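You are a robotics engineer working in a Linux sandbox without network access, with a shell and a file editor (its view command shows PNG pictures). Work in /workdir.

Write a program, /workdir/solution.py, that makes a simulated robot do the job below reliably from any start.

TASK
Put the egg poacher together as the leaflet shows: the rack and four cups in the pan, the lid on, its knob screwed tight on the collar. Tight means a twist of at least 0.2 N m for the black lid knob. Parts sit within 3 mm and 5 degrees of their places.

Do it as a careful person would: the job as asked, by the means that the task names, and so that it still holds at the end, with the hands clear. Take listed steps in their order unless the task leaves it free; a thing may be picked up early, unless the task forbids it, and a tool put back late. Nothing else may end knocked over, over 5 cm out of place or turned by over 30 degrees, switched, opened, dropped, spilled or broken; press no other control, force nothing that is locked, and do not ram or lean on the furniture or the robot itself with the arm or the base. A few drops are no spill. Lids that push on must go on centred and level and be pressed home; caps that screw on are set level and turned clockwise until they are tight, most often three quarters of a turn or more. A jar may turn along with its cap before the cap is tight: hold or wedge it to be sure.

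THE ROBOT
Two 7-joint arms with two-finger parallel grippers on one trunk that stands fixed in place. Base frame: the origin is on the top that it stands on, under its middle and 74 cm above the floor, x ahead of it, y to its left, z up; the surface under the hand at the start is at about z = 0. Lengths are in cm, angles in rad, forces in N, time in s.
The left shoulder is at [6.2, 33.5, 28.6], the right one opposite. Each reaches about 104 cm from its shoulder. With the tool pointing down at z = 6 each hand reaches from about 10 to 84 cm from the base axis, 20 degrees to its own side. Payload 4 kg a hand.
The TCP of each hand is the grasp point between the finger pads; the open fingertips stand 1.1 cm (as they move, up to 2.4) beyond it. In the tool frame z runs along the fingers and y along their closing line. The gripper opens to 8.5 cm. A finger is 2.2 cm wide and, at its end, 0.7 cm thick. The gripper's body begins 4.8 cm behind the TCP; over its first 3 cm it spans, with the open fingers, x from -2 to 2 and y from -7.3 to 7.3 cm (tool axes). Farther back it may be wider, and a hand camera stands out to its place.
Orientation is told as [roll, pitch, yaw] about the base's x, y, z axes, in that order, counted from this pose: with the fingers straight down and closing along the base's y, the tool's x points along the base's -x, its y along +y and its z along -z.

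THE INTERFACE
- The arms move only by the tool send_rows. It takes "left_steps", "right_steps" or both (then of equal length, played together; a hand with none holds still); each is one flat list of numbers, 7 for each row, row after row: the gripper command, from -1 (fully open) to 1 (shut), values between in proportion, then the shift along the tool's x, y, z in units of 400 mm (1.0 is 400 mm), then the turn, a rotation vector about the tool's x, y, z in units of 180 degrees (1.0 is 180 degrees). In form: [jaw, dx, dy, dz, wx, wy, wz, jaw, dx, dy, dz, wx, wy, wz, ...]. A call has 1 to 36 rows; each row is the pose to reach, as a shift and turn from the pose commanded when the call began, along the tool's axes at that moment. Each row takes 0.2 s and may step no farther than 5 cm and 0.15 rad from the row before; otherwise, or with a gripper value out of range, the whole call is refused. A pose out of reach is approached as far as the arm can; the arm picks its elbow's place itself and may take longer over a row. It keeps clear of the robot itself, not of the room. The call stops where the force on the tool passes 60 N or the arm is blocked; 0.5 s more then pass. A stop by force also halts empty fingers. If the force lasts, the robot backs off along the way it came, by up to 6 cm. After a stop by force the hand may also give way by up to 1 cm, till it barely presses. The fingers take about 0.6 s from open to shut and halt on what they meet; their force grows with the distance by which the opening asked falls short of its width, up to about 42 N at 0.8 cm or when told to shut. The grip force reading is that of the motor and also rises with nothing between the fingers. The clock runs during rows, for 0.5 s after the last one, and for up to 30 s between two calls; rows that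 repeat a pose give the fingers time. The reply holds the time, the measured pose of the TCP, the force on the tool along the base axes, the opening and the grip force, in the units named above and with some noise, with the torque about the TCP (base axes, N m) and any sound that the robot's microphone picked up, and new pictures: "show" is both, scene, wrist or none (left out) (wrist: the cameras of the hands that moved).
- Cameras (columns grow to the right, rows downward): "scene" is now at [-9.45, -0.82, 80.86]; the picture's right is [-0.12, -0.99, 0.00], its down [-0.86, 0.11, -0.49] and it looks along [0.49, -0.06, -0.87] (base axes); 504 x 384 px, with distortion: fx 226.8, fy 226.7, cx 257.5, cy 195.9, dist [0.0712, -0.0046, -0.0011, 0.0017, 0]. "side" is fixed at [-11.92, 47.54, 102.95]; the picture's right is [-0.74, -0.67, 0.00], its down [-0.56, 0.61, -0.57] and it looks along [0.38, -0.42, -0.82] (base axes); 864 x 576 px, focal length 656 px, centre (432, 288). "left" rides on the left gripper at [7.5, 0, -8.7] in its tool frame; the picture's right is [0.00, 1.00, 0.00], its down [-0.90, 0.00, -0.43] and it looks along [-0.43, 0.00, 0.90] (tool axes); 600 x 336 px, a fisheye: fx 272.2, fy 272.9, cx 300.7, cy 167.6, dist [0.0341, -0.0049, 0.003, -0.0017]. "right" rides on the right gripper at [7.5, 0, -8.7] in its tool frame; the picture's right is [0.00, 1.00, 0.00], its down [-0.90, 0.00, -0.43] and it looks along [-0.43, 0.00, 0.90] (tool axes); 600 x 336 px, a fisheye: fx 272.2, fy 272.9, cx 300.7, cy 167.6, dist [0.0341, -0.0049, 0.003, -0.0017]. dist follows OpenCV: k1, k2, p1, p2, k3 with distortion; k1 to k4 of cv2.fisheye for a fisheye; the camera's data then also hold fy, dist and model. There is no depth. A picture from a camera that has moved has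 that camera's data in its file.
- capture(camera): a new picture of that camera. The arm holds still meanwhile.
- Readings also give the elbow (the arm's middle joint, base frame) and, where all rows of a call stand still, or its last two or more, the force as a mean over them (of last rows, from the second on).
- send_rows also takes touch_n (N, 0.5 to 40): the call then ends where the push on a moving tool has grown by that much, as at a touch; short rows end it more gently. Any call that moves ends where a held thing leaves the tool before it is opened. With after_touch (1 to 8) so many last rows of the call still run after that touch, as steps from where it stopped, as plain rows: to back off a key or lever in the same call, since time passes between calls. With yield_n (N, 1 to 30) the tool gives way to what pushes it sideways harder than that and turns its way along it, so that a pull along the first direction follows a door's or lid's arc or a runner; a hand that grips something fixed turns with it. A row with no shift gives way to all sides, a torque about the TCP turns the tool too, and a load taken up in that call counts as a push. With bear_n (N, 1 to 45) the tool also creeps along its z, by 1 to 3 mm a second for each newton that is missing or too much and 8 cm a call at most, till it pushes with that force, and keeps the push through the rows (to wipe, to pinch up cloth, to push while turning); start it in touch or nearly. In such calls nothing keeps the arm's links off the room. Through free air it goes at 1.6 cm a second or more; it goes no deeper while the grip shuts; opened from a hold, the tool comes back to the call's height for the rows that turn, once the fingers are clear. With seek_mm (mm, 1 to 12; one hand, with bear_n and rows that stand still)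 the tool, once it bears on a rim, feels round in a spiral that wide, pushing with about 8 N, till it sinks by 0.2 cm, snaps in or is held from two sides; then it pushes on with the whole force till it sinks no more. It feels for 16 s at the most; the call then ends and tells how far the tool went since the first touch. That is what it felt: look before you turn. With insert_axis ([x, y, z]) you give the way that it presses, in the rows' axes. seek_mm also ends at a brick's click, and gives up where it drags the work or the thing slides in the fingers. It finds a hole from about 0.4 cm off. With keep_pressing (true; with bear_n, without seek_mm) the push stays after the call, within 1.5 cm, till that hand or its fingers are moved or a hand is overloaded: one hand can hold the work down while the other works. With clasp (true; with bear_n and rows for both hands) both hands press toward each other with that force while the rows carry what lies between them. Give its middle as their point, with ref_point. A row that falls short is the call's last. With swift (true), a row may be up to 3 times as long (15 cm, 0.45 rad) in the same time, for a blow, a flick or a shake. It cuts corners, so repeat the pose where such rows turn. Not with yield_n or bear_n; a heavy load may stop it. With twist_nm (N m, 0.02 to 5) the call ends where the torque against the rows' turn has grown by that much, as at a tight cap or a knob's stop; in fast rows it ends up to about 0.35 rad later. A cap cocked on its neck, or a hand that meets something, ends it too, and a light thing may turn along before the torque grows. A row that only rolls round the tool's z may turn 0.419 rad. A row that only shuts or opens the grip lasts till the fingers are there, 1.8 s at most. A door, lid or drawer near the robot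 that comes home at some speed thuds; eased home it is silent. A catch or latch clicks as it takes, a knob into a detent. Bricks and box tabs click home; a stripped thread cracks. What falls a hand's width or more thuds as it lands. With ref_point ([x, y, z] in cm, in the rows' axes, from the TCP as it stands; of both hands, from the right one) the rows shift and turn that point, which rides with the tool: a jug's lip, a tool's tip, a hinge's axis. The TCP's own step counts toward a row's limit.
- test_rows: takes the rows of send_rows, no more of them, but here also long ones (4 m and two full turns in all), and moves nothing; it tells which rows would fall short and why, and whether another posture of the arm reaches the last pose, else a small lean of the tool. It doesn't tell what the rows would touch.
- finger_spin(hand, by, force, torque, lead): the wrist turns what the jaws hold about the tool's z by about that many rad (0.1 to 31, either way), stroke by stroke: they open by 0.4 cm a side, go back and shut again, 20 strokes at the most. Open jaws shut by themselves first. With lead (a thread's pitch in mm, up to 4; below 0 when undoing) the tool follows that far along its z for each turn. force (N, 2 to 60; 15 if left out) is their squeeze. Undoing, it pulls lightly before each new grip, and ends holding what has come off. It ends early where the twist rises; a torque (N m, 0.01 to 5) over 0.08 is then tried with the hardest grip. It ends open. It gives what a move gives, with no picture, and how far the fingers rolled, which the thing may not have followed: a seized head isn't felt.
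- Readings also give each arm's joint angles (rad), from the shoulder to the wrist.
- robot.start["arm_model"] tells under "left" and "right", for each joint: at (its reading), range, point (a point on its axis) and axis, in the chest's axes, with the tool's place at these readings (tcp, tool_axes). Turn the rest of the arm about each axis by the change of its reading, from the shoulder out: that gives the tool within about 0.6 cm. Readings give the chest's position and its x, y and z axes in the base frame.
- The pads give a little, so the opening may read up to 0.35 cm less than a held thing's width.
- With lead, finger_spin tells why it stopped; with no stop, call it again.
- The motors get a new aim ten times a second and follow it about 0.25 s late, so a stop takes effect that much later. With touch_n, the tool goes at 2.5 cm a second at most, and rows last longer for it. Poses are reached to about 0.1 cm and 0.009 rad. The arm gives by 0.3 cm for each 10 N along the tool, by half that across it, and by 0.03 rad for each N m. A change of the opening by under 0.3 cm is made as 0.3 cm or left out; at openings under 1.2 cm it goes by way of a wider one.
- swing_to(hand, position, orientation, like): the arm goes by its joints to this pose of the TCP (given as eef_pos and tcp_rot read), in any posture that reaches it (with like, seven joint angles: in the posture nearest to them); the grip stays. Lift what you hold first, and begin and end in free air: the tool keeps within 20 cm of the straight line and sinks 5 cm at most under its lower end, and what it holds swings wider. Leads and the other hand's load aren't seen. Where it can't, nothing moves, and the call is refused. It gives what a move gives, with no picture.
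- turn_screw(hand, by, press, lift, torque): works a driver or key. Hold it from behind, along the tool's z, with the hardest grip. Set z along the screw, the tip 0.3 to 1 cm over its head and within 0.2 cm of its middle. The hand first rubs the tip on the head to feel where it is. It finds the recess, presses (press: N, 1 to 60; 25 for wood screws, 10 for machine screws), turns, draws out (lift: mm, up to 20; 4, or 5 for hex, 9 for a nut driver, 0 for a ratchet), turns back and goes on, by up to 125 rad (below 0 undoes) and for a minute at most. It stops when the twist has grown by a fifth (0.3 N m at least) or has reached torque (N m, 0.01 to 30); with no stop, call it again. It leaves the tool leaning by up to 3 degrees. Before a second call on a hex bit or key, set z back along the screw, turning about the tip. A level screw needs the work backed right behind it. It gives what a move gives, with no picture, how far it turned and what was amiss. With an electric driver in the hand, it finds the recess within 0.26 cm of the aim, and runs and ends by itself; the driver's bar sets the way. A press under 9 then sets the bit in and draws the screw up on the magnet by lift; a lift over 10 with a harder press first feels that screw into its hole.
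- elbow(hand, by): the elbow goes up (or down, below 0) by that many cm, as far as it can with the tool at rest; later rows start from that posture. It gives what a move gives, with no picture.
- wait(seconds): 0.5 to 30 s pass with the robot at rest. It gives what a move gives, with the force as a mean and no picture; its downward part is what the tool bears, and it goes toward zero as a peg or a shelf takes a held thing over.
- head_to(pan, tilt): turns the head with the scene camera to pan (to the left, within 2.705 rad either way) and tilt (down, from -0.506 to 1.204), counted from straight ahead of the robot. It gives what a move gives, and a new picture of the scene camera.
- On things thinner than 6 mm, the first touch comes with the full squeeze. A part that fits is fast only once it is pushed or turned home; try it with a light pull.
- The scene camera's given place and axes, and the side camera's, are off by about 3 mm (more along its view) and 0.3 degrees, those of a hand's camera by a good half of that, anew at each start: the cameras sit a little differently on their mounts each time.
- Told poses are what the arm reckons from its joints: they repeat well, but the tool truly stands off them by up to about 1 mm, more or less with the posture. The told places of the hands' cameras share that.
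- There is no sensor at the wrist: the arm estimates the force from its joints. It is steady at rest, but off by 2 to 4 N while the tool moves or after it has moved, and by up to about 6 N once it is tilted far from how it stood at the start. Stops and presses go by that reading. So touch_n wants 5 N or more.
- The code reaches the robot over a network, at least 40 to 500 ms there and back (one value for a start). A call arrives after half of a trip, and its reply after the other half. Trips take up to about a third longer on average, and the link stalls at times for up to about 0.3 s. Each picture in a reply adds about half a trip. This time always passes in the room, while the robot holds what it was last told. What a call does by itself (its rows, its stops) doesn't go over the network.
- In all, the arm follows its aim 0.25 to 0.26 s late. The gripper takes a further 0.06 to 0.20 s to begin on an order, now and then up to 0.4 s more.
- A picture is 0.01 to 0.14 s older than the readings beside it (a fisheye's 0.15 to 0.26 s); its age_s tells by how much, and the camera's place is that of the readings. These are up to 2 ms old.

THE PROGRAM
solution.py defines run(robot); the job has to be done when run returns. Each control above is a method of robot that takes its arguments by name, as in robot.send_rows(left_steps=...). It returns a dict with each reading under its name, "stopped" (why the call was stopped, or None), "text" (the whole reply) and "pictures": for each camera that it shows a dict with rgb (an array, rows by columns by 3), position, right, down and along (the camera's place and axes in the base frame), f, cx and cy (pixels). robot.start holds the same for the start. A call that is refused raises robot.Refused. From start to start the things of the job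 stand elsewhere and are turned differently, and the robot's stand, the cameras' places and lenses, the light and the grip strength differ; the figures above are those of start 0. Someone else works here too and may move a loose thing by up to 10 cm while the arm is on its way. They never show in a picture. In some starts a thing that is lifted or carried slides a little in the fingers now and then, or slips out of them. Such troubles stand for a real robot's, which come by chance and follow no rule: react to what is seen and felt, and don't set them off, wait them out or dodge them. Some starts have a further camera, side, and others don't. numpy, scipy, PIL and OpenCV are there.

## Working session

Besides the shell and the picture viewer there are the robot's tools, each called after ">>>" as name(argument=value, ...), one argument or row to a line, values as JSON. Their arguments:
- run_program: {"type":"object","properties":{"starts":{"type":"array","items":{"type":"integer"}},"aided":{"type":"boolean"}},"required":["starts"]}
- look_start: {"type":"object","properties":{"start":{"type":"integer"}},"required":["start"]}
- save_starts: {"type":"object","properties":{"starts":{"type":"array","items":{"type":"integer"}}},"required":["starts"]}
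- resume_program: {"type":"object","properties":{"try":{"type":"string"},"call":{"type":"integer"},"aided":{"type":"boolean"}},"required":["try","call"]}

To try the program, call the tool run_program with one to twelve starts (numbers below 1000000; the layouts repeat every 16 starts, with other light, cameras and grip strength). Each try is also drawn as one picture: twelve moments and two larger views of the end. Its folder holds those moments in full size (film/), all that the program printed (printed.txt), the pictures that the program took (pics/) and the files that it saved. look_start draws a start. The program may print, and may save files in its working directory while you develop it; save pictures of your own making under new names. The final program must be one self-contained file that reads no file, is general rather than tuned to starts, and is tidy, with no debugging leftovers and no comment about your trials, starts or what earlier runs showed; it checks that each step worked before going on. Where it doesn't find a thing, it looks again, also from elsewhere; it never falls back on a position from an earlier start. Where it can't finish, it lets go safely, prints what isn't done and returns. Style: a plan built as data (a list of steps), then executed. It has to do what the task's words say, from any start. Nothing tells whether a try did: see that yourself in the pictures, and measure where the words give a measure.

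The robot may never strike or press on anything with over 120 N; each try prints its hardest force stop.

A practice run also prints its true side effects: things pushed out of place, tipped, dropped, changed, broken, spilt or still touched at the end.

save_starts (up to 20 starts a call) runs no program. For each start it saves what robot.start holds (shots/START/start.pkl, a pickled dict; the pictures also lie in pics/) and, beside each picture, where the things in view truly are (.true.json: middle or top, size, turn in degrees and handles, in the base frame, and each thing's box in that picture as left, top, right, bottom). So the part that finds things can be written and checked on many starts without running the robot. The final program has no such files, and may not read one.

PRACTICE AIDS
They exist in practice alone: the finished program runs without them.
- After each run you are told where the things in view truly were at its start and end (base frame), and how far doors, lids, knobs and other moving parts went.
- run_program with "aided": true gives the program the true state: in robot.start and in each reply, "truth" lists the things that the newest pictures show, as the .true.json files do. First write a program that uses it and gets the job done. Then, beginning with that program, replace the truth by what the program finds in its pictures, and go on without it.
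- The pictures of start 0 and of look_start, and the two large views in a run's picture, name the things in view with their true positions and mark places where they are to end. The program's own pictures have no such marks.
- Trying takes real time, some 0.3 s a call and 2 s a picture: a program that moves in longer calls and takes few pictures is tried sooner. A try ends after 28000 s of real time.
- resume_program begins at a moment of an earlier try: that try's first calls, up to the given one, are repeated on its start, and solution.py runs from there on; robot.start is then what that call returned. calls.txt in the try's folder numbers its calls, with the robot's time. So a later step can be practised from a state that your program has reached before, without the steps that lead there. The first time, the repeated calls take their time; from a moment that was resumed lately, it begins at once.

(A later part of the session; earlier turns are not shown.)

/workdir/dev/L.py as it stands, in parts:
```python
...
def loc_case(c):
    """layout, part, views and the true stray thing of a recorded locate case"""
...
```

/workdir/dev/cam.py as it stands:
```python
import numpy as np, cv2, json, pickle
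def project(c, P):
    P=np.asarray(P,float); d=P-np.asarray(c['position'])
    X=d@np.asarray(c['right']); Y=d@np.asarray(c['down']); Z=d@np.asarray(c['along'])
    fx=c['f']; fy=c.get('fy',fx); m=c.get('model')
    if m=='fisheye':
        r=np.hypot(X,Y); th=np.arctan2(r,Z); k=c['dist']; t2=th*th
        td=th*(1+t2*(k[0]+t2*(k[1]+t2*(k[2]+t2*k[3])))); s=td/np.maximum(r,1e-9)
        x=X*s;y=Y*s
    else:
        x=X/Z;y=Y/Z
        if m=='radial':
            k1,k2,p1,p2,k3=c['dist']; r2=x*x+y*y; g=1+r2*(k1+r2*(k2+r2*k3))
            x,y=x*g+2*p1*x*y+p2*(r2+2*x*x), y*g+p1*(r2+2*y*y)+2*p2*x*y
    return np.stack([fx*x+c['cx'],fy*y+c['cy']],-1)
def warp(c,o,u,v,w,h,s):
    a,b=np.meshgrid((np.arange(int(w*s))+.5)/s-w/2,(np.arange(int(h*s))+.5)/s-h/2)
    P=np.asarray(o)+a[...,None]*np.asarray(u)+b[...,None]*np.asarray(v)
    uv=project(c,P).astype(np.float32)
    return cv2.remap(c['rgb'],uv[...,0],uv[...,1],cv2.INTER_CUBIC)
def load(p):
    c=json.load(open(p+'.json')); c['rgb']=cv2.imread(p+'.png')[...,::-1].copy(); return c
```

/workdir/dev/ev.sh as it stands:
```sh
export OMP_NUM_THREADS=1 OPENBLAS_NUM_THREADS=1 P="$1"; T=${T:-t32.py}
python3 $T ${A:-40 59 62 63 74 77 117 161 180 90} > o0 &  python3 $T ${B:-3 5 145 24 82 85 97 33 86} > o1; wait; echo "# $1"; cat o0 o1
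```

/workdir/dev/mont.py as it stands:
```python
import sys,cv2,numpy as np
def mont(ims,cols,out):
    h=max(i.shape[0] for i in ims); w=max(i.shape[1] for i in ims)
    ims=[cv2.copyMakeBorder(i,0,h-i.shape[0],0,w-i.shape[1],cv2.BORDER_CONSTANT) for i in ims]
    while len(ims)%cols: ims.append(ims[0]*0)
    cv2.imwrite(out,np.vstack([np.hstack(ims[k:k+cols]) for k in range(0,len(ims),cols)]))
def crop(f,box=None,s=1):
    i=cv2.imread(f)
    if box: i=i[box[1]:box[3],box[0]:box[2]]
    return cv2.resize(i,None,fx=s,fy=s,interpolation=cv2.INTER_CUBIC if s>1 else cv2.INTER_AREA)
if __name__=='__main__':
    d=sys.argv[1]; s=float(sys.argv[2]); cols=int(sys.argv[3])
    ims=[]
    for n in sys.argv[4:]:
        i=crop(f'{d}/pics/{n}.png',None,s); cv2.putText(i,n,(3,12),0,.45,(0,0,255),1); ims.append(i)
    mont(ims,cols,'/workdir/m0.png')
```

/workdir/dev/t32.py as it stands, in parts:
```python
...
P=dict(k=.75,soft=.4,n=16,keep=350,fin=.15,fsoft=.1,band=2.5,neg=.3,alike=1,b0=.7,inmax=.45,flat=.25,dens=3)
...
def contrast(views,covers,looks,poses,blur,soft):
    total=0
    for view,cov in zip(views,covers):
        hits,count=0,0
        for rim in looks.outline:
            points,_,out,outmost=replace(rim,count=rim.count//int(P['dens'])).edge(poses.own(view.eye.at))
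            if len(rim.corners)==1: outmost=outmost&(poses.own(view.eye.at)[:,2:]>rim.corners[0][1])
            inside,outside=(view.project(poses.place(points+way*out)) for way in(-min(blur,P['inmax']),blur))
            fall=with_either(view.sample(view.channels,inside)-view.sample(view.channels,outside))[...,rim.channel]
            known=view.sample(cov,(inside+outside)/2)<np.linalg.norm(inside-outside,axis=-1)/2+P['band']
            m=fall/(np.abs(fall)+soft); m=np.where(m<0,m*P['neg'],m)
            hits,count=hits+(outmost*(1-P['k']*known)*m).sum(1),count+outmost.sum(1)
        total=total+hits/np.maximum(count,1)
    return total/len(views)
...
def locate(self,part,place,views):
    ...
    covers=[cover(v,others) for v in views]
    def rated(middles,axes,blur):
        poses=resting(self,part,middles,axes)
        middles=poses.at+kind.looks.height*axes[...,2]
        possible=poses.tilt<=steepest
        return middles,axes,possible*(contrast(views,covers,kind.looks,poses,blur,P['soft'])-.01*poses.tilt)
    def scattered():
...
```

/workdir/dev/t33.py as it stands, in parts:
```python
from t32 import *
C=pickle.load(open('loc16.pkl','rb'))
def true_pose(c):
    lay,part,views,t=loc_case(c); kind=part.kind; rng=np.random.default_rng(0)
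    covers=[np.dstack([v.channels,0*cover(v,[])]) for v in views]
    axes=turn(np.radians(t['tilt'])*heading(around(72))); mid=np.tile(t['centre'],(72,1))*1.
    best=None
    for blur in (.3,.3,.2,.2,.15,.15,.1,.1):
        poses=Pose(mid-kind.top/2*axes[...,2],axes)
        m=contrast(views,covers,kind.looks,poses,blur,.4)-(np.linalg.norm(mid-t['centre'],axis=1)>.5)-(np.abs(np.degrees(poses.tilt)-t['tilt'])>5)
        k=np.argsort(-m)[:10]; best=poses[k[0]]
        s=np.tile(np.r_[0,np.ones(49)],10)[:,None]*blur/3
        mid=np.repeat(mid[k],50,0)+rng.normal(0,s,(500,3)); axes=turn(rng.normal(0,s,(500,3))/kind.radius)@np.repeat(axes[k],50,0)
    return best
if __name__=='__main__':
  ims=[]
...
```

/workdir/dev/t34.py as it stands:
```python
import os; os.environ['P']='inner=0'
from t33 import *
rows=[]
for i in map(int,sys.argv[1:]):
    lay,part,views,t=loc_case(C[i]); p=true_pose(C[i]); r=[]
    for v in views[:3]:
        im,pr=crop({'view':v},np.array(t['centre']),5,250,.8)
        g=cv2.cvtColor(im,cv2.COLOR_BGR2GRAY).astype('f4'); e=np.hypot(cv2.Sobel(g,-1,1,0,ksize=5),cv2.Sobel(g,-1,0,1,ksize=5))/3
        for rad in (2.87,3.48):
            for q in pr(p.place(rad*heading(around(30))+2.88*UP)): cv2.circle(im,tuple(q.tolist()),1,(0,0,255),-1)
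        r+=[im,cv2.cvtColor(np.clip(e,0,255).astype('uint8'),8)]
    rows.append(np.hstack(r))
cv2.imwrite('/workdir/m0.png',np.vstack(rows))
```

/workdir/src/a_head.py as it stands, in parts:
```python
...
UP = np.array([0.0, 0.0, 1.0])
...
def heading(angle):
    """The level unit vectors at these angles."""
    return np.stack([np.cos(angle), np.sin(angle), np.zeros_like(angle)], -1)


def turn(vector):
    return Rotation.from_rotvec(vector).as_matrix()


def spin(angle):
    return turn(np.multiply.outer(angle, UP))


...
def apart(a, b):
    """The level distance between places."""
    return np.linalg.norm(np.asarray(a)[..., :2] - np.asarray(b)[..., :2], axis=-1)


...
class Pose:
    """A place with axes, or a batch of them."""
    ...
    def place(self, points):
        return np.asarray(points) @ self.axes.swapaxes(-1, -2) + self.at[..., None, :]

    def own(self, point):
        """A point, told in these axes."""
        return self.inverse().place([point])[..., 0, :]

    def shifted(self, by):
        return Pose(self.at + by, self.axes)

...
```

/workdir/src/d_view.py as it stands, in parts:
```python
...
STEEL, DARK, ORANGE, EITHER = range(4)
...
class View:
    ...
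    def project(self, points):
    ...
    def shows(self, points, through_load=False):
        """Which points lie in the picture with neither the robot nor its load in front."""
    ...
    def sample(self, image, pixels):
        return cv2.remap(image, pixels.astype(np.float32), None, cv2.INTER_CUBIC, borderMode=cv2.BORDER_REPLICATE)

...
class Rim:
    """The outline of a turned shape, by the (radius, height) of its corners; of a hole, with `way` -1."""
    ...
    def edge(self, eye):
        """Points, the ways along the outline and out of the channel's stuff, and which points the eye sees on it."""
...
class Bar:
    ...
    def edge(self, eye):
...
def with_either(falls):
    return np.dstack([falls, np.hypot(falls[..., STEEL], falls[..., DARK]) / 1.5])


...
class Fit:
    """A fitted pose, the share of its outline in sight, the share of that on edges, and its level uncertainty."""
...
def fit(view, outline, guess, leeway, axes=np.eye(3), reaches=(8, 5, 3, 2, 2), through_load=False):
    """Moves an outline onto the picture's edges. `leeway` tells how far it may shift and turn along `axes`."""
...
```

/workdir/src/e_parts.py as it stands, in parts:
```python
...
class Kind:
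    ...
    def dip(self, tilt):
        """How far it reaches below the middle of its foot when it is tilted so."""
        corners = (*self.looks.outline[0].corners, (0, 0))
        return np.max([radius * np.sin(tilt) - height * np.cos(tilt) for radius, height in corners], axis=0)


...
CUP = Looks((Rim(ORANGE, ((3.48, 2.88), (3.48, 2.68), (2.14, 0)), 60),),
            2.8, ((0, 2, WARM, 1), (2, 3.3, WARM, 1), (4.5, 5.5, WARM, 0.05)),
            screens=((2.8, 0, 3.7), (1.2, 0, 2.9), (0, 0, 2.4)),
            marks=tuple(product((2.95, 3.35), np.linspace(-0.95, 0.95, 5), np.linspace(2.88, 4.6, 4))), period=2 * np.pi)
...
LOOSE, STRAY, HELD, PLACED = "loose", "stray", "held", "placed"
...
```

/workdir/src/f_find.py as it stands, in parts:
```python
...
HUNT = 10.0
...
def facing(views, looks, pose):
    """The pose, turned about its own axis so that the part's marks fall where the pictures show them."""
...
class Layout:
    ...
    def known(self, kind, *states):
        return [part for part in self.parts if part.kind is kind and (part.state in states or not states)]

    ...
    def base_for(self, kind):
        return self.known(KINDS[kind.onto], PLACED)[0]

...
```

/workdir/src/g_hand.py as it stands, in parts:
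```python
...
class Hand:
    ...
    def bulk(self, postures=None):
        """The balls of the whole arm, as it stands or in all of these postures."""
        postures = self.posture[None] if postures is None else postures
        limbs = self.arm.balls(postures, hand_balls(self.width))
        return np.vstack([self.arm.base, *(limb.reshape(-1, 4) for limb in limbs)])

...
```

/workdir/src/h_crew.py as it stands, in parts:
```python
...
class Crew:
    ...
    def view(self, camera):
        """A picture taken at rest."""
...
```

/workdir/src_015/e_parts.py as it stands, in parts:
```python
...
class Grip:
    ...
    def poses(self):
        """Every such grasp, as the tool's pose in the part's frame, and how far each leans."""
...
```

View /workdir/m0.png

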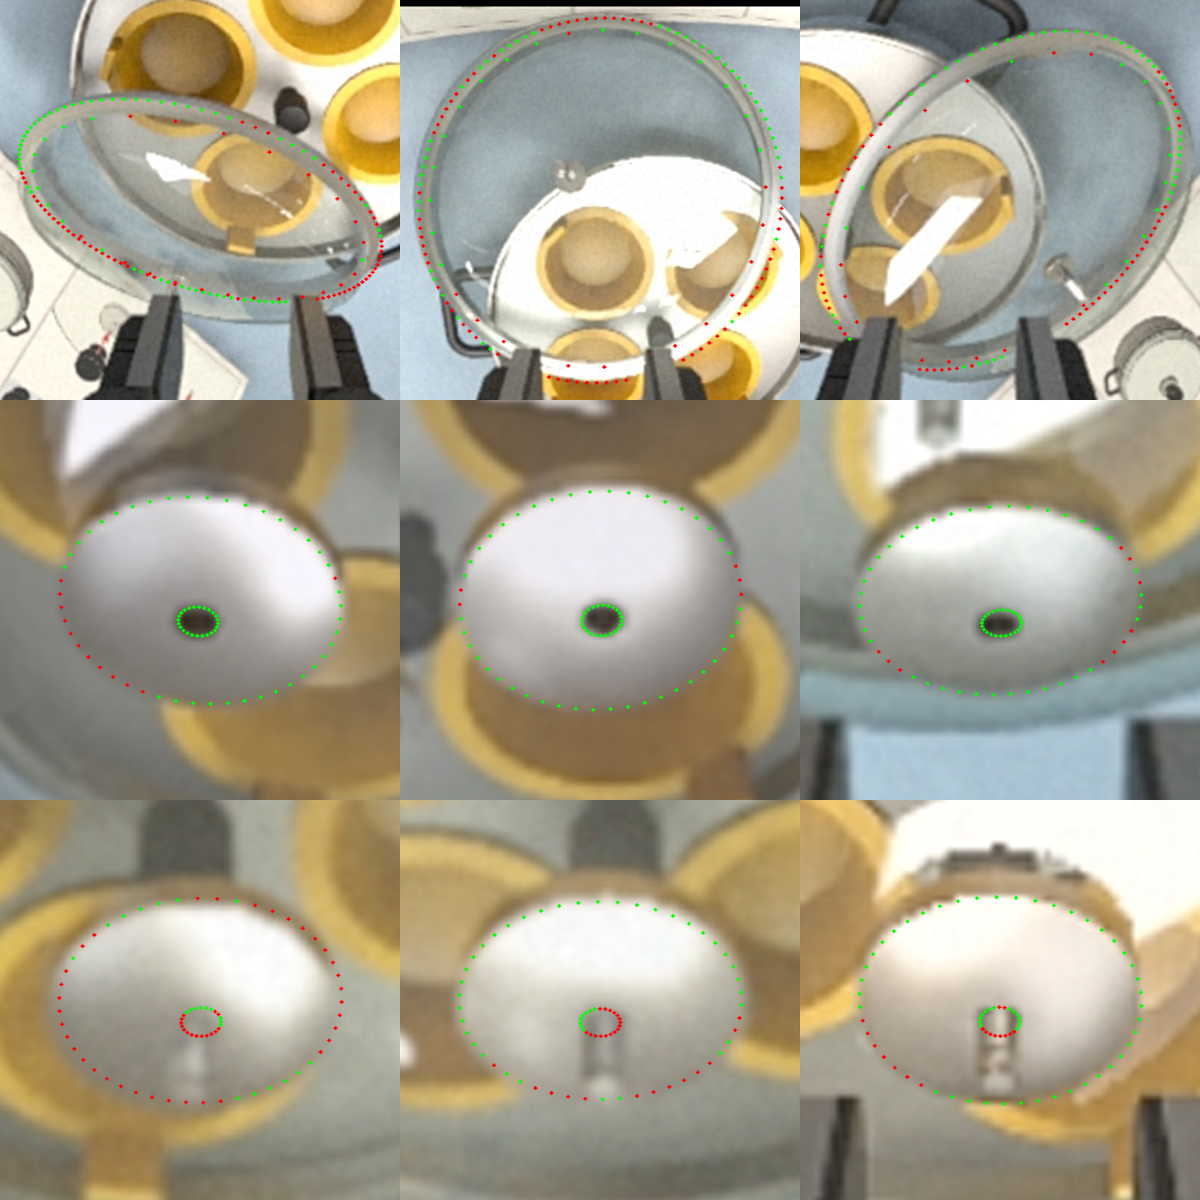

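```bash
cd /workdir/dev && sed -i 's/\[np.dstack(\[v.channels,0\*cover(v,\[\])\]) for v in views\]/[np.full(v.size,99,"f4") for v in views]/' t33.py && python3 t34.py 62 90 117 40
```

```text
(no output)
```

View /workdir/m0.png

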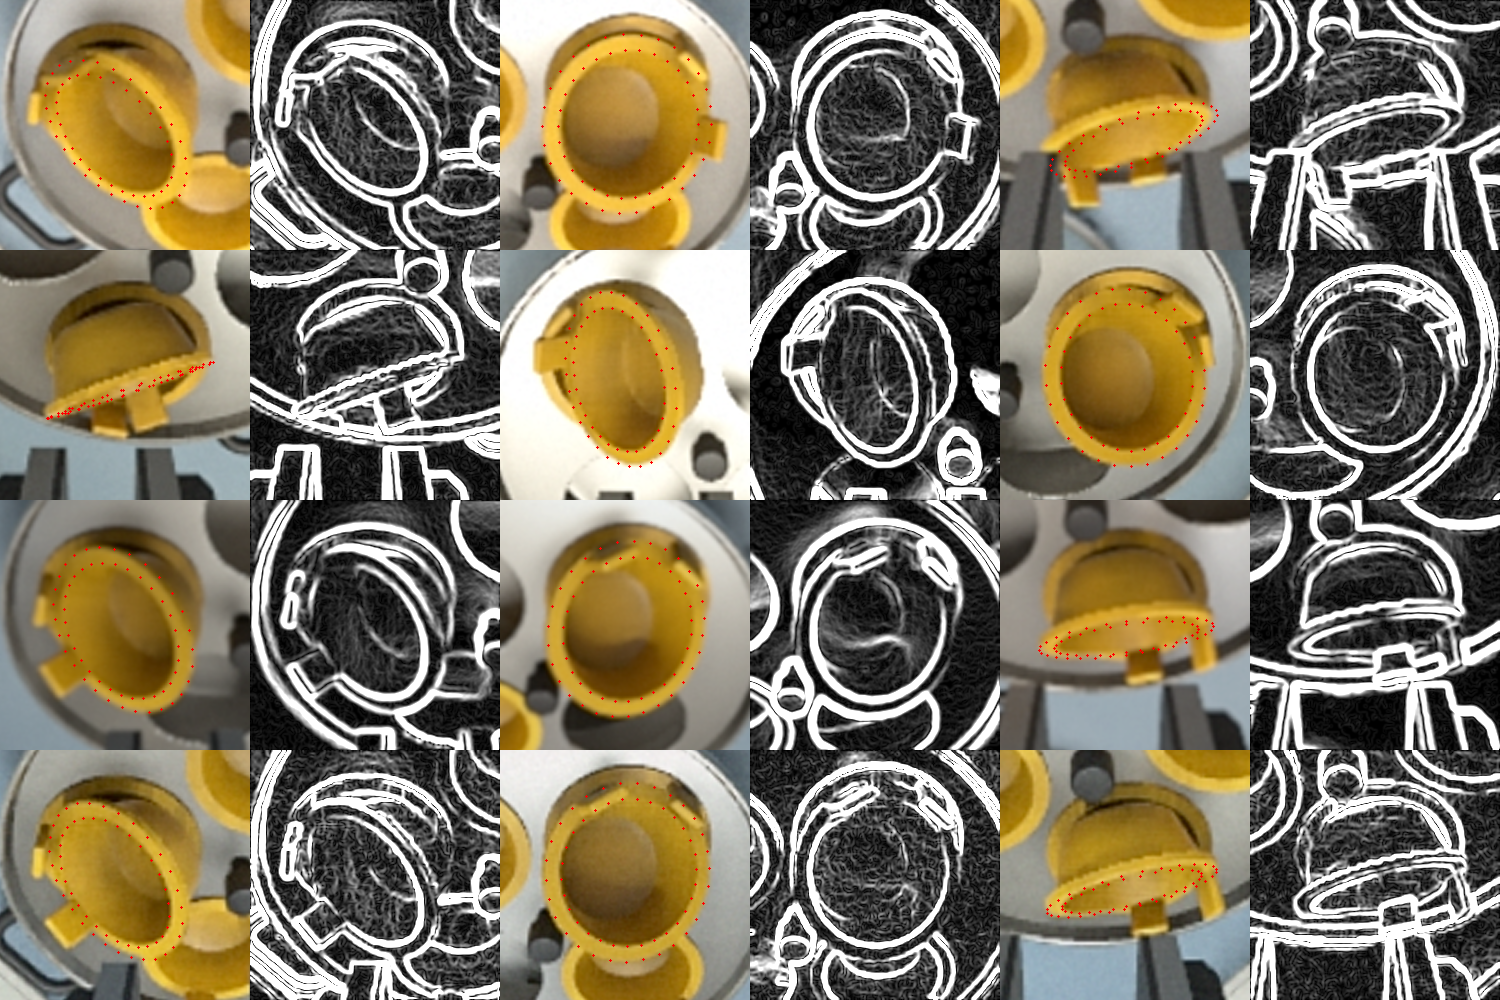

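```bash
cd /workdir/dev && python3 - <<'EOF'
s=open('t32.py').read()
s=s.replace("            if len(rim.corners)==1: outmost=outmost&(poses.own(view.eye.at)[:,2:]>rim.corners[0][1])\n","            face=(poses.own(view.eye.at)[:,2:]>rim.corners[0][1])|(len(rim.corners)>1)\n")
s=s.replace("(outmost*(1-P['k']*known)*m)","(face*outmost*(1-P['k']*known)*m)")
s=s.replace("    def rated(middles,axes,blur):\n","    twins=self.known(kind,LOOSE,PLACED)\n    def rated(middles,axes,blur):\n").replace("        return middles,axes,possible*","        for twin in twins: possible&=np.linalg.norm(middles-twin.middle,axis=1)>.9\n        return middles,axes,possible*")
open('t32.py','w').write(s)
EOF
export A="40 59 62 63 74 77 117 161 180 90" B="35 37 60 101 102 143 157 184 188 25 0 2"; sh ev.sh "soft=.2"; sh ev.sh "seed=1 soft=.2 neg=.7 inmax=.7 k=.9"
```

```text
# soft=.2
40 cup BAD  merit 0.38 s 0.50 sup 0.48 d 0.94 tilt 18/35 yaw -144/28.0 11s
59 cup BAD  merit 0.35 s 0.44 sup 0.41 d 0.59 tilt 45/62 yaw 9/-13.0 10s
62 cup BAD  merit 0.40 s 0.48 sup 0.51 d 0.83 tilt 35/30 yaw -38/-104.0 10s
63 cup BAD  merit 0.41 s 0.46 sup 0.55 d 0.71 tilt 34/34 yaw -48/-104.0 10s
74 cup BAD  merit 0.35 s 0.43 sup 0.46 d 0.81 tilt 36/35 yaw 110/-103.0 11s
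77 cup BAD  merit 0.39 s 0.51 sup 0.52 d 0.81 tilt 20/30 yaw 166/-137.0 12s
117 cup BAD  merit 0.40 s 0.55 sup 0.42 d 0.74 tilt 17/36 yaw 13/22.0 11s
161 cup BAD  merit 0.35 s 0.55 sup 0.42 d 0.74 tilt 35/50 yaw -44/-40.0 10s
180 cup BAD  merit 0.37 s 0.51 sup 0.45 d 0.88 tilt 37/39 yaw -30/-39.0 10s
90 cup BAD  merit 0.45 s 0.49 sup 0.54 d 0.45 tilt 35/45 yaw 78/75.0 10s
35 cup BAD  merit 0.23 s 0.39 sup 0.16 d 0.37 tilt 89/134 yaw -148/-77.0 12s
37 cup OK   merit 0.38 s 0.50 sup 0.54 d 0.40 tilt 65/70 yaw 12/-1.0 10s
60 cup OK   merit 0.53 s 0.68 sup 0.77 d 0.03 tilt 39/38 yaw 154/156.0 10s
101 cup OK   merit 0.50 s 0.66 sup 0.71 d 0.13 tilt 37/36 yaw 0/1.0 10s
102 cup BAD  merit 0.38 s 0.57 sup 0.47 d 0.32 tilt 36/58 yaw -161/-98.0 12s
143 cup OK   merit 0.38 s 0.53 sup 0.51 d 0.29 tilt 47/46 yaw 134/131.0 13s
157 cup OK   merit 0.41 s 0.50 sup 0.62 d 0.11 tilt 53/54 yaw -20/-19.0 13s
184 cup BAD  merit 0.31 s 0.48 sup 0.36 d 1.14 tilt 45/63 yaw 33/-168.0 10s
188 cup BAD  merit 0.26 s 0.43 sup 0.29 d 0.45 tilt 84/93 yaw -53/-60.0 10s
25 cup BAD  merit 0.40 s 0.59 sup 0.54 d 0.56 tilt 34/48 yaw 15/-126.0 10s
0 cup OK   merit 0.65 s 0.80 sup 0.90 d 0.05 tilt 0/0 yaw 118/118.0 11s
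2 cup OK   merit 0.62 s 0.72 sup 0.93 d 0.09 tilt 8/8 yaw 29/29.0 9s
# seed=1 soft=.2 neg=.7 inmax=.7 k=.9
40 cup BAD  merit 0.37 s 0.46 sup 0.48 d 0.94 tilt 18/35 yaw -145/28.0 12s
59 cup BAD  merit 0.27 s 0.35 sup 0.24 d 1.42 tilt 17/62 yaw 115/-13.0 11s
62 cup BAD  merit 0.39 s 0.44 sup 0.51 d 0.81 tilt 36/30 yaw 148/-104.0 10s
63 cup BAD  merit 0.37 s 0.40 sup 0.47 d 0.92 tilt 15/34 yaw 67/-104.0 11s
74 cup BAD  merit 0.33 s 0.39 sup 0.48 d 0.96 tilt 13/35 yaw -99/-103.0 13s
77 cup BAD  merit 0.39 s 0.48 sup 0.52 d 0.80 tilt 20/30 yaw 163/-137.0 12s
117 cup BAD  merit 0.39 s 0.51 sup 0.42 d 0.74 tilt 17/36 yaw 12/22.0 11s
161 cup BAD  merit 0.34 s 0.54 sup 0.47 d 0.76 tilt 35/50 yaw -44/-40.0 10s
180 cup BAD  merit 0.32 s 0.46 sup 0.34 d 1.40 tilt 8/39 yaw -30/-39.0 10s
90 cup BAD  merit 0.44 s 0.46 sup 0.57 d 0.38 tilt 35/45 yaw 59/75.0 10s
35 cup OK   merit 0.29 s 0.38 sup 0.45 d 0.23 tilt 130/134 yaw 106/-77.0 11s
37 cup BAD  merit 0.31 s 0.46 sup 0.36 d 0.97 tilt 35/70 yaw -51/-1.0 12s
60 cup OK   merit 0.52 s 0.65 sup 0.77 d 0.04 tilt 39/38 yaw 156/156.0 14s
101 cup OK   merit 0.48 s 0.62 sup 0.67 d 0.13 tilt 39/36 yaw 0/1.0 13s
102 cup BAD  merit 0.37 s 0.54 sup 0.46 d 0.32 tilt 36/58 yaw -164/-98.0 13s
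143 cup BAD  merit 0.34 s 0.51 sup 0.41 d 1.11 tilt 44/46 yaw 124/131.0 12s
157 cup OK   merit 0.39 s 0.48 sup 0.63 d 0.13 tilt 54/54 yaw -20/-19.0 10s
184 cup BAD  merit 0.29 s 0.44 sup 0.38 d 1.15 tilt 46/63 yaw 33/-168.0 10s
188 cup OK   merit 0.26 s 0.39 sup 0.35 d 0.05 tilt 93/93 yaw -52/-60.0 9s
25 cup BAD  merit 0.38 s 0.56 sup 0.47 d 0.52 tilt 32/48 yaw 32/-126.0 9s
0 cup OK   merit 0.64 s 0.80 sup 0.91 d 0.03 tilt 2/0 yaw 120/118.0 12s
2 cup OK   merit 0.62 s 0.70 sup 0.93 d 0.10 tilt 8/8 yaw 28/29.0 9s
```

```bash
cd /workdir/dev && cat > t32.py <<'EOF'
from L import *
import L,copy,os
P=dict(k=.75,soft=.4,n=12,n2=8,keep=300,fin=.15,fsoft=.1,band=2.5,neg=.3,b0=.7,b2=.3,inmax=.45,flat=.25,dens=3,span=1.3,k2=0,soft2=.3)
for a in os.environ.get('P','').split():
    k,v=a.split('='); P[k]=float(v)
if P.get('inner',1):
    object.__setattr__(CUP,'outline',(CUP.outline[0],Rim(DARK,((2.87,2.88),),int(P.get('ic',60)))))
def cover(view,parts):
    image=np.ones(view.size,np.uint8)
    for part in parts:
        points=part.pose.place(part.kind.looks.outline[0].edge(part.pose.own(view.eye.at))[0])
        if view.shows(points).any():
            cv2.polylines(image,[cv2.convexHull(view.project(points).round().astype(np.int32))],True,0)
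    return cv2.distanceTransform(image,cv2.DIST_L2,3)
def contrast(views,covers,outline,poses,blur,soft,k):
    total=0
    for view,cov in zip(views,covers):
        hits,count=0,0
        for rim in outline:
            eye=poses.own(view.eye.at)
            points,_,out,outmost=replace(rim,count=rim.count//int(P['dens'])).edge(eye)
            face=(eye[:,2:]>rim.corners[0][1])|(len(rim.corners)>1)
            inside,outside=(view.project(poses.place(points+way*out)) for way in(-min(blur,P['inmax']),blur))
            fall=with_either(view.sample(view.channels,inside)-view.sample(view.channels,outside))[...,rim.channel]
            known=k and view.sample(cov,(inside+outside)/2)<np.linalg.norm(inside-outside,axis=-1)/2+P['band']
            m=fall/(np.abs(fall)+soft); m=np.where(m<0,m*P['neg'],m)
            hits,count=hits+(face*outmost*(1-k*known)*m).sum(1),count+outmost.sum(1)
        total=total+hits/count
    return total/len(views)
def resting(self,part,middles,axes):
    kind,posts=part.kind,self.posts([part])
    poses=Pose(middles-kind.looks.height*axes[...,2],axes)
    under=apart(middles[:,None],posts)<posts[:,3]+kind.radius
    low=poses.at[:,2]-kind.dip(poses.tilt)
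    base=self.base_for(kind)
    floor=(apart(middles,base.pose.at)<base.kind.radius-kind.radius)*(base.pose.at[2]+min(kind.seats[0].at[2],base.kind.bulk[0][1])-.5)
    return poses.shifted(np.outer(np.clip(low,floor,(under*posts[:,2]).max(1))-low,UP))
def locate(self,part,place,views):
    kind,random,count=part.kind,np.random.default_rng(int(P.get('seed',0))),4000
    steepest=np.pi if kind.topples else P.get('steep',.7)
    others=[o for o in self.parts if o.state in(LOOSE,PLACED) and abs(o.kind.radius/kind.radius-1)<.2]
    covers=[cover(v,others) for v in views]
    twins=self.known(kind,LOOSE,PLACED)
    def search(centre,span,blurs,outline,n,soft,k):
        def rated(middles,axes,blur):
            poses=resting(self,part,middles,axes)
            middles=poses.at+kind.looks.height*axes[...,2]
            possible=poses.tilt<=steepest
            for twin in twins: possible&=np.linalg.norm(middles-twin.middle,axis=1)>.9
            return middles,axes,possible*(contrast(views,covers,outline,poses,blur,soft,k)-.01*poses.tilt)
        def scattered():
            tilt=np.arccos(random.uniform(np.cos(steepest),1,count))*(random.random(count)>P['flat'])
            axes=turn(tilt[:,None]*heading(random.uniform(0,7,count)))@spin(random.uniform(0,7,count))
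            return centre+span*random.uniform(-1,1,(count,3)),axes
        middles,axes,merit=map(np.concatenate,zip(*(rated(*scattered(),blurs[0]) for _ in range(int(n)))))
        for blur,kept in zip(blurs,np.geomspace(P['keep'],P.get('last',4),len(blurs)).round().astype(int)):
            keep=np.argsort(-merit)[:kept]; brood=max(10,600//kept)
            size=np.tile(np.linspace(0,1,brood)**1.5*P.get('step',1.5)*blur,kept)[:,None]
            shift,twist=random.normal(0,size,(2,len(size),3))
            middles,axes,merit=rated(np.repeat(middles[keep],brood,0)+shift,turn(twist/kind.radius)@np.repeat(axes[keep],brood,0),blur)
            best=brood*np.arange(kept)+merit.reshape(-1,brood).argmax(1)
            middles,axes,merit=middles[best],axes[best],merit[best]
        return resting(self,part,middles,axes)[[merit.argmax()]],middles[merit.argmax()],merit.max()
    _,mid,m0=search(np.array([*place[:2],6]),np.array([HUNT,HUNT,6]),np.geomspace(P['b0'],P.get('b1',.2),14),kind.looks.outline[:1],P['n'],P['soft'],P['k'])
    best,_,m=search(mid,P['span']+P.get('rs',0)*kind.radius,np.geomspace(P['b2'],.08,16),kind.looks.outline,P['n2'],P['soft2'],P['k2'])
    s=contrast(views,covers,kind.looks.outline,best,P['fin'],P['fsoft'],P['k'])[0]
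    pose=facing(views,kind.looks,best[0])
    return Fit(pose,shown=s,doubt=m,support=np.mean([fit(view,kind.looks.outline,pose,[.02]*3+[0]*3,reaches=(2,)).support for view in views]))
if __name__=='__main__':
  C=pickle.load(open('loc16.pkl','rb'))
  for i in map(int,sys.argv[1:]):
    lay,part,views,t=loc_case(C[i]); t0=time.time()
    f=locate(lay,part,C[i]['place'],views); mid=f.pose.place([part.kind.top/2*UP])[0]
    d=np.linalg.norm(mid-t['centre']) if t else 99
    print(i,part.kind.name,'OK  ' if d<.5 and abs(np.degrees(f.pose.tilt)-t['tilt'])<7 else 'BAD ' if t and apart(t['centre'],C[i]['place'])<11 else 'none','merit %.2f s %.2f sup %.2f d %.2f tilt %.0f/%s yaw %.0f/%s'%(f.doubt,f.shown,f.support,d,np.degrees(f.pose.tilt),t and t['tilt'],np.degrees(f.pose.yaw),t and t['yaw']),'%.0fs'%(time.time()-t0),flush=True)
EOF
export A="40 59 62 63 74 77 117 161 180 90 3 4 145" B="35 37 60 101 102 143 157 184 188 25 24 85"; sh ev.sh ""; sh ev.sh "seed=1 inner=0"
```

```text
# 
40 cup OK   merit 0.40 s 0.46 sup 0.71 d 0.14 tilt 35/35 yaw 27/28.0 12s
59 cup BAD  merit 0.30 s 0.44 sup 0.43 d 0.60 tilt 43/62 yaw 10/-13.0 13s
62 cup OK   merit 0.37 s 0.44 sup 0.68 d 0.09 tilt 30/30 yaw -78/-104.0 13s
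63 cup BAD  merit 0.35 s 0.45 sup 0.56 d 0.72 tilt 33/34 yaw -48/-104.0 16s
74 cup BAD  merit 0.30 s 0.42 sup 0.52 d 0.56 tilt 31/35 yaw -99/-103.0 15s
77 cup OK   merit 0.41 s 0.52 sup 0.77 d 0.08 tilt 30/30 yaw -139/-137.0 16s
117 cup OK   merit 0.39 s 0.51 sup 0.67 d 0.12 tilt 36/36 yaw 21/22.0 14s
161 cup OK   merit 0.32 s 0.49 sup 0.60 d 0.14 tilt 50/50 yaw -38/-40.0 15s
180 cup BAD  merit 0.31 s 0.51 sup 0.46 d 0.88 tilt 37/39 yaw -30/-39.0 14s
90 cup BAD  merit 0.39 s 0.49 sup 0.55 d 0.40 tilt 35/45 yaw 77/75.0 16s
3 lid BAD  merit 0.22 s 0.33 sup 0.23 d 9.59 tilt 38/24 yaw 115/-61.0 9s
4 lid BAD  merit 0.40 s 0.17 sup 0.66 d 10.43 tilt 0/24 yaw 20/-61.0 9s
145 collar BAD  merit 0.34 s 0.60 sup 0.38 d 2.84 tilt 18/0 yaw -13/-33.0 4s
35 cup OK   merit 0.25 s 0.39 sup 0.46 d 0.22 tilt 131/134 yaw -70/-77.0 14s
37 cup OK   merit 0.32 s 0.50 sup 0.56 d 0.38 tilt 65/70 yaw 10/-1.0 15s
60 cup OK   merit 0.45 s 0.68 sup 0.77 d 0.05 tilt 39/38 yaw 156/156.0 16s
101 cup OK   merit 0.44 s 0.65 sup 0.72 d 0.13 tilt 36/36 yaw 1/1.0 15s
102 cup OK   merit 0.36 s 0.52 sup 0.69 d 0.15 tilt 58/58 yaw -97/-98.0 16s
143 cup OK   merit 0.32 s 0.50 sup 0.52 d 0.18 tilt 47/46 yaw 130/131.0 14s
157 cup OK   merit 0.35 s 0.51 sup 0.62 d 0.14 tilt 54/54 yaw -20/-19.0 14s
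184 cup OK   merit 0.28 s 0.47 sup 0.48 d 0.23 tilt 61/63 yaw -167/-168.0 14s
188 cup OK   merit 0.22 s 0.40 sup 0.35 d 0.04 tilt 92/93 yaw -53/-60.0 14s
25 cup OK   merit 0.35 s 0.56 sup 0.61 d 0.12 tilt 49/48 yaw -127/-126.0 15s
24 rack OK   merit 0.47 s 0.72 sup 0.89 d 0.10 tilt 0/0 yaw 91/-90.0 9s
85 collar OK   merit 0.58 s 0.83 sup 0.88 d 0.09 tilt 4/5 yaw -13/83.0 4s
# seed=1 inner=0
40 cup OK   merit 0.44 s 0.51 sup 0.75 d 0.22 tilt 36/35 yaw 27/28.0 15s
59 cup OK   merit 0.42 s 0.55 sup 0.68 d 0.15 tilt 61/62 yaw -40/-13.0 15s
62 cup BAD  merit 0.44 s 0.53 sup 0.60 d 1.01 tilt 40/30 yaw -39/-104.0 12s
63 cup BAD  merit 0.43 s 0.41 sup 0.73 d 0.55 tilt 24/34 yaw -69/-104.0 12s
74 cup BAD  merit 0.40 s 0.58 sup 0.53 d 0.87 tilt 37/35 yaw 155/-103.0 13s
77 cup OK   merit 0.46 s 0.50 sup 0.78 d 0.14 tilt 30/30 yaw -140/-137.0 14s
117 cup OK   merit 0.47 s 0.58 sup 0.69 d 0.19 tilt 37/36 yaw -41/22.0 12s
161 cup OK   merit 0.47 s 0.72 sup 0.80 d 0.17 tilt 51/50 yaw -40/-40.0 12s
180 cup OK   merit 0.44 s 0.65 sup 0.82 d 0.22 tilt 41/39 yaw -38/-39.0 12s
90 cup OK   merit 0.49 s 0.58 sup 0.78 d 0.14 tilt 46/45 yaw 40/75.0 12s
3 lid OK   merit 0.24 s 0.40 sup 0.56 d 0.17 tilt 25/24 yaw 156/-61.0 8s
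4 lid BAD  merit 0.40 s 0.18 sup 0.69 d 10.39 tilt 0/24 yaw 3/-61.0 8s
145 collar BAD  merit 0.34 s 0.60 sup 0.38 d 2.83 tilt 19/0 yaw 76/-33.0 3s
35 cup OK   merit 0.52 s 0.77 sup 0.84 d 0.22 tilt 131/134 yaw 90/-77.0 15s
37 cup OK   merit 0.54 s 0.76 sup 0.85 d 0.23 tilt 68/70 yaw 3/-1.0 13s
60 cup OK   merit 0.52 s 0.76 sup 0.85 d 0.15 tilt 41/38 yaw 155/156.0 13s
101 cup OK   merit 0.57 s 0.83 sup 0.79 d 0.21 tilt 38/36 yaw 3/1.0 14s
102 cup OK   merit 0.52 s 0.78 sup 0.84 d 0.17 tilt 57/58 yaw -99/-98.0 14s
143 cup OK   merit 0.49 s 0.78 sup 0.71 d 0.23 tilt 48/46 yaw 130/131.0 14s
157 cup OK   merit 0.51 s 0.71 sup 0.74 d 0.09 tilt 55/54 yaw -19/-19.0 13s
184 cup OK   merit 0.44 s 0.74 sup 0.67 d 0.25 tilt 60/63 yaw -165/-168.0 11s
188 cup OK   merit 0.40 s 0.66 sup 0.64 d 0.06 tilt 93/93 yaw -52/-60.0 10s
25 cup OK   merit 0.53 s 0.79 sup 0.82 d 0.12 tilt 48/48 yaw -126/-126.0 11s
24 rack OK   merit 0.47 s 0.72 sup 0.89 d 0.11 tilt 0/0 yaw -89/-90.0 8s
85 collar OK   merit 0.58 s 0.83 sup 0.87 d 0.09 tilt 4/5 yaw -36/83.0 4s
```

```bash
cd /workdir/dev && export A="40 59 62 63 74 3" B="77 117 90 64 65 41" ; for p in "inner=0 k2=.3 n=20 keep=400" "inner=0 k2=0 n=20 keep=400 seed=2 neg=.6" "inner=0 k2=0 n=20 keep=400 seed=3 b2=.25 soft2=.15"; do sh ev.sh "$p"; done
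```

```text
# inner=0 k2=.3 n=20 keep=400
40 cup BAD  merit 0.39 s 0.59 sup 0.54 d 0.83 tilt 27/35 yaw 108/28.0 19s
59 cup OK   merit 0.41 s 0.59 sup 0.66 d 0.22 tilt 62/62 yaw -39/-13.0 14s
62 cup BAD  merit 0.42 s 0.59 sup 0.54 d 0.90 tilt 36/30 yaw -169/-104.0 15s
63 cup BAD  merit 0.38 s 0.55 sup 0.58 d 0.76 tilt 31/34 yaw -49/-104.0 14s
74 cup BAD  merit 0.37 s 0.58 sup 0.57 d 0.85 tilt 37/35 yaw 162/-103.0 15s
3 lid OK   merit 0.24 s 0.42 sup 0.57 d 0.12 tilt 25/24 yaw -7/-61.0 11s
77 cup OK   merit 0.42 s 0.52 sup 0.75 d 0.17 tilt 32/30 yaw -142/-137.0 16s
117 cup OK   merit 0.44 s 0.58 sup 0.70 d 0.14 tilt 37/36 yaw 22/22.0 18s
90 cup BAD  merit 0.44 s 0.61 sup 0.59 d 0.38 tilt 22/45 yaw 62/75.0 16s
64 cup BAD  merit 0.39 s 0.60 sup 0.57 d 0.68 tilt 25/34 yaw -151/-104.0 18s
65 cup BAD  merit 0.34 s 0.54 sup 0.49 d 0.82 tilt 28/34 yaw -119/-104.0 17s
41 cup OK   merit 0.36 s 0.46 sup 0.66 d 0.10 tilt 38/36 yaw -35/26.0 16s
# inner=0 k2=0 n=20 keep=400 seed=2 neg=.6
40 cup OK   merit 0.42 s 0.49 sup 0.69 d 0.27 tilt 37/35 yaw 29/28.0 17s
59 cup OK   merit 0.41 s 0.58 sup 0.66 d 0.22 tilt 62/62 yaw -40/-13.0 13s
62 cup BAD  merit 0.44 s 0.58 sup 0.57 d 0.97 tilt 37/30 yaw 142/-104.0 16s
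63 cup BAD  merit 0.43 s 0.40 sup 0.72 d 0.57 tilt 24/34 yaw -72/-104.0 14s
74 cup BAD  merit 0.40 s 0.58 sup 0.51 d 0.86 tilt 37/35 yaw 154/-103.0 13s
3 lid BAD  merit 0.19 s 0.31 sup 0.23 d 9.72 tilt 36/24 yaw 103/-61.0 8s
77 cup OK   merit 0.45 s 0.51 sup 0.77 d 0.14 tilt 30/30 yaw -141/-137.0 16s
117 cup OK   merit 0.46 s 0.56 sup 0.67 d 0.20 tilt 37/36 yaw 22/22.0 14s
90 cup BAD  merit 0.47 s 0.60 sup 0.57 d 0.34 tilt 23/45 yaw 70/75.0 13s
64 cup BAD  merit 0.42 s 0.60 sup 0.57 d 0.64 tilt 25/34 yaw 123/-104.0 16s
65 cup BAD  merit 0.38 s 0.42 sup 0.61 d 0.45 tilt 22/34 yaw -96/-104.0 13s
41 cup OK   merit 0.39 s 0.46 sup 0.68 d 0.08 tilt 36/36 yaw -34/26.0 12s
# inner=0 k2=0 n=20 keep=400 seed=3 b2=.25 soft2=.15
40 cup OK   merit 0.55 s 0.51 sup 0.64 d 0.22 tilt 37/35 yaw 28/28.0 13s
59 cup OK   merit 0.54 s 0.54 sup 0.68 d 0.14 tilt 61/62 yaw -39/-13.0 13s
62 cup BAD  merit 0.57 s 0.58 sup 0.56 d 0.99 tilt 38/30 yaw 149/-104.0 13s
63 cup BAD  merit 0.56 s 0.40 sup 0.74 d 0.58 tilt 22/34 yaw -70/-104.0 13s
74 cup BAD  merit 0.54 s 0.58 sup 0.52 d 0.86 tilt 37/35 yaw 155/-103.0 12s
3 lid OK   merit 0.34 s 0.40 sup 0.60 d 0.14 tilt 25/24 yaw -168/-61.0 7s
77 cup OK   merit 0.59 s 0.50 sup 0.76 d 0.16 tilt 31/30 yaw -141/-137.0 13s
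117 cup OK   merit 0.59 s 0.58 sup 0.62 d 0.25 tilt 37/36 yaw 23/22.0 13s
90 cup BAD  merit 0.60 s 0.63 sup 0.55 d 0.34 tilt 27/45 yaw 72/75.0 13s
64 cup BAD  merit 0.56 s 0.44 sup 0.63 d 0.54 tilt 22/34 yaw -98/-104.0 13s
65 cup BAD  merit 0.52 s 0.45 sup 0.54 d 0.51 tilt 26/34 yaw -98/-104.0 13s
41 cup OK   merit 0.50 s 0.46 sup 0.68 d 0.10 tilt 37/36 yaw -22/26.0 12s
```

```bash
cd /workdir/dev && export A="40 59 62 63 74 180 35" B="77 117 90 64 65 41 184" ; for p in "ic=24 n=16 keep=400 soft2=.15 neg=1 seed=3" "ic=36 n=16 keep=400 soft2=.15 b2=.22 neg=.6 seed=4"; do sh ev.sh "$p"; done
```

```text
# ic=24 n=16 keep=400 soft2=.15 neg=1 seed=3
40 cup OK   merit 0.49 s 0.43 sup 0.72 d 0.17 tilt 35/35 yaw 26/28.0 13s
59 cup OK   merit 0.38 s 0.41 sup 0.48 d 0.25 tilt 64/62 yaw -39/-13.0 12s
62 cup BAD  merit 0.49 s 0.54 sup 0.51 d 0.86 tilt 36/30 yaw -40/-104.0 11s
63 cup BAD  merit 0.50 s 0.49 sup 0.55 d 0.68 tilt 29/34 yaw -46/-104.0 11s
74 cup BAD  merit 0.46 s 0.49 sup 0.48 d 0.83 tilt 35/35 yaw 104/-103.0 11s
180 cup BAD  merit 0.41 s 0.53 sup 0.39 d 1.06 tilt 3/39 yaw -43/-39.0 12s
35 cup OK   merit 0.46 s 0.55 sup 0.61 d 0.20 tilt 131/134 yaw -70/-77.0 12s
77 cup OK   merit 0.55 s 0.50 sup 0.78 d 0.12 tilt 30/30 yaw -140/-137.0 13s
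117 cup BAD  merit 0.51 s 0.60 sup 0.44 d 0.92 tilt 33/36 yaw 103/22.0 11s
90 cup BAD  merit 0.54 s 0.53 sup 0.53 d 0.40 tilt 25/45 yaw 80/75.0 12s
64 cup BAD  merit 0.50 s 0.54 sup 0.57 d 0.75 tilt 28/34 yaw -152/-104.0 12s
65 cup BAD  merit 0.46 s 0.50 sup 0.53 d 1.26 tilt 31/34 yaw -147/-104.0 12s
41 cup BAD  merit 0.43 s 0.49 sup 0.41 d 0.56 tilt 24/36 yaw 69/26.0 12s
184 cup OK   merit 0.45 s 0.58 sup 0.55 d 0.26 tilt 62/63 yaw -166/-168.0 12s
# ic=36 n=16 keep=400 soft2=.15 b2=.22 neg=.6 seed=4
40 cup BAD  merit 0.45 s 0.50 sup 0.50 d 0.89 tilt 26/35 yaw 100/28.0 12s
59 cup BAD  merit 0.41 s 0.41 sup 0.43 d 0.63 tilt 42/62 yaw 9/-13.0 12s
62 cup OK   merit 0.48 s 0.43 sup 0.66 d 0.10 tilt 31/30 yaw -80/-104.0 12s
63 cup BAD  merit 0.49 s 0.51 sup 0.56 d 0.74 tilt 32/34 yaw -48/-104.0 12s
74 cup BAD  merit 0.44 s 0.46 sup 0.45 d 0.81 tilt 36/35 yaw 107/-103.0 11s
180 cup BAD  merit 0.42 s 0.53 sup 0.46 d 0.81 tilt 36/39 yaw -9/-39.0 12s
35 cup OK   merit 0.40 s 0.48 sup 0.54 d 0.21 tilt 131/134 yaw -61/-77.0 11s
77 cup OK   merit 0.54 s 0.50 sup 0.76 d 0.14 tilt 30/30 yaw -141/-137.0 12s
117 cup OK   merit 0.50 s 0.51 sup 0.62 d 0.12 tilt 37/36 yaw 21/22.0 12s
90 cup BAD  merit 0.51 s 0.49 sup 0.56 d 0.38 tilt 36/45 yaw 77/75.0 12s
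64 cup BAD  merit 0.51 s 0.54 sup 0.55 d 0.76 tilt 27/34 yaw -150/-104.0 12s
65 cup BAD  merit 0.45 s 0.48 sup 0.57 d 0.85 tilt 22/34 yaw -124/-104.0 11s
41 cup BAD  merit 0.41 s 0.46 sup 0.44 d 0.59 tilt 22/36 yaw 70/26.0 12s
184 cup OK   merit 0.42 s 0.52 sup 0.47 d 0.27 tilt 60/63 yaw -165/-168.0 11s
```

```bash
cd /workdir/dev && sed -i 's/contrast(views,covers,outline,poses,blur,soft,k)-/contrast(views,covers,outline,poses,blur,blur*P.get("sb",.5),k)-/' t32.py && export A="40 59 62 63 74 180 35 3" B="77 117 90 64 65 41 184 85" ; for p in "inner=0 n=16 keep=400 seed=3 last=12" "inner=0 n=16 keep=400 b2=.22 sb=.3 last=12 seed=4"; do sh ev.sh "$p"; done
```

```text
# inner=0 n=16 keep=400 seed=3 last=12
40 cup BAD  merit 0.75 s 0.60 sup 0.38 d 0.66 tilt 23/35 yaw -147/28.0 11s
59 cup OK   merit 0.70 s 0.56 sup 0.63 d 0.13 tilt 62/62 yaw -40/-13.0 11s
62 cup BAD  merit 0.77 s 0.61 sup 0.55 d 0.77 tilt 33/30 yaw -96/-104.0 11s
63 cup BAD  merit 0.78 s 0.41 sup 0.68 d 0.55 tilt 23/34 yaw -70/-104.0 11s
74 cup BAD  merit 0.76 s 0.58 sup 0.53 d 0.85 tilt 35/35 yaw 164/-103.0 11s
180 cup OK   merit 0.71 s 0.66 sup 0.79 d 0.23 tilt 40/39 yaw -38/-39.0 11s
35 cup OK   merit 0.81 s 0.76 sup 0.85 d 0.25 tilt 130/134 yaw 106/-77.0 11s
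3 lid OK   merit 0.50 s 0.41 sup 0.57 d 0.10 tilt 25/24 yaw 32/-61.0 7s
77 cup OK   merit 0.77 s 0.51 sup 0.63 d 0.22 tilt 33/30 yaw -158/-137.0 11s
117 cup BAD  merit 0.79 s 0.68 sup 0.44 d 0.94 tilt 33/36 yaw 107/22.0 11s
90 cup BAD  merit 0.81 s 0.64 sup 0.53 d 0.34 tilt 27/45 yaw 70/75.0 11s
64 cup BAD  merit 0.76 s 0.43 sup 0.56 d 0.48 tilt 25/34 yaw -100/-104.0 11s
65 cup BAD  merit 0.74 s 0.45 sup 0.53 d 0.52 tilt 27/34 yaw -100/-104.0 11s
41 cup OK   merit 0.69 s 0.44 sup 0.47 d 0.29 tilt 40/36 yaw -32/26.0 11s
184 cup OK   merit 0.80 s 0.76 sup 0.51 d 0.32 tilt 60/63 yaw -164/-168.0 11s
85 collar OK   merit 0.89 s 0.83 sup 0.87 d 0.07 tilt 4/5 yaw 76/83.0 3s
# inner=0 n=16 keep=400 b2=.22 sb=.3 last=12 seed=4
40 cup BAD  merit 0.81 s 0.62 sup 0.38 d 0.75 tilt 17/35 yaw -144/28.0 11s
59 cup OK   merit 0.77 s 0.56 sup 0.61 d 0.26 tilt 62/62 yaw -39/-13.0 11s
62 cup BAD  merit 0.84 s 0.61 sup 0.44 d 0.72 tilt 32/30 yaw -97/-104.0 10s
63 cup BAD  merit 0.82 s 0.42 sup 0.69 d 0.55 tilt 24/34 yaw -73/-104.0 11s
74 cup BAD  merit 0.82 s 0.57 sup 0.53 d 0.86 tilt 35/35 yaw 104/-103.0 11s
180 cup BAD  merit 0.76 s 0.64 sup 0.51 d 0.49 tilt 50/39 yaw -33/-39.0 11s
35 cup OK   merit 0.85 s 0.76 sup 0.84 d 0.24 tilt 131/134 yaw -61/-77.0 11s
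3 lid BAD  merit 0.54 s 0.41 sup 0.39 d 1.25 tilt 15/24 yaw 27/-61.0 8s
77 cup OK   merit 0.81 s 0.46 sup 0.60 d 0.22 tilt 31/30 yaw -159/-137.0 11s
117 cup BAD  merit 0.85 s 0.68 sup 0.39 d 0.82 tilt 31/36 yaw 96/22.0 11s
90 cup BAD  merit 0.86 s 0.60 sup 0.56 d 0.29 tilt 26/45 yaw 56/75.0 11s
64 cup BAD  merit 0.82 s 0.59 sup 0.53 d 0.75 tilt 26/34 yaw -146/-104.0 11s
65 cup BAD  merit 0.80 s 0.44 sup 0.44 d 0.54 tilt 27/34 yaw -98/-104.0 10s
41 cup OK   merit 0.74 s 0.45 sup 0.46 d 0.28 tilt 40/36 yaw -37/26.0 11s
184 cup OK   merit 0.86 s 0.76 sup 0.55 d 0.35 tilt 61/63 yaw -164/-168.0 11s
85 collar OK   merit 0.93 s 0.84 sup 0.88 d 0.07 tilt 3/5 yaw 155/83.0 3s
```

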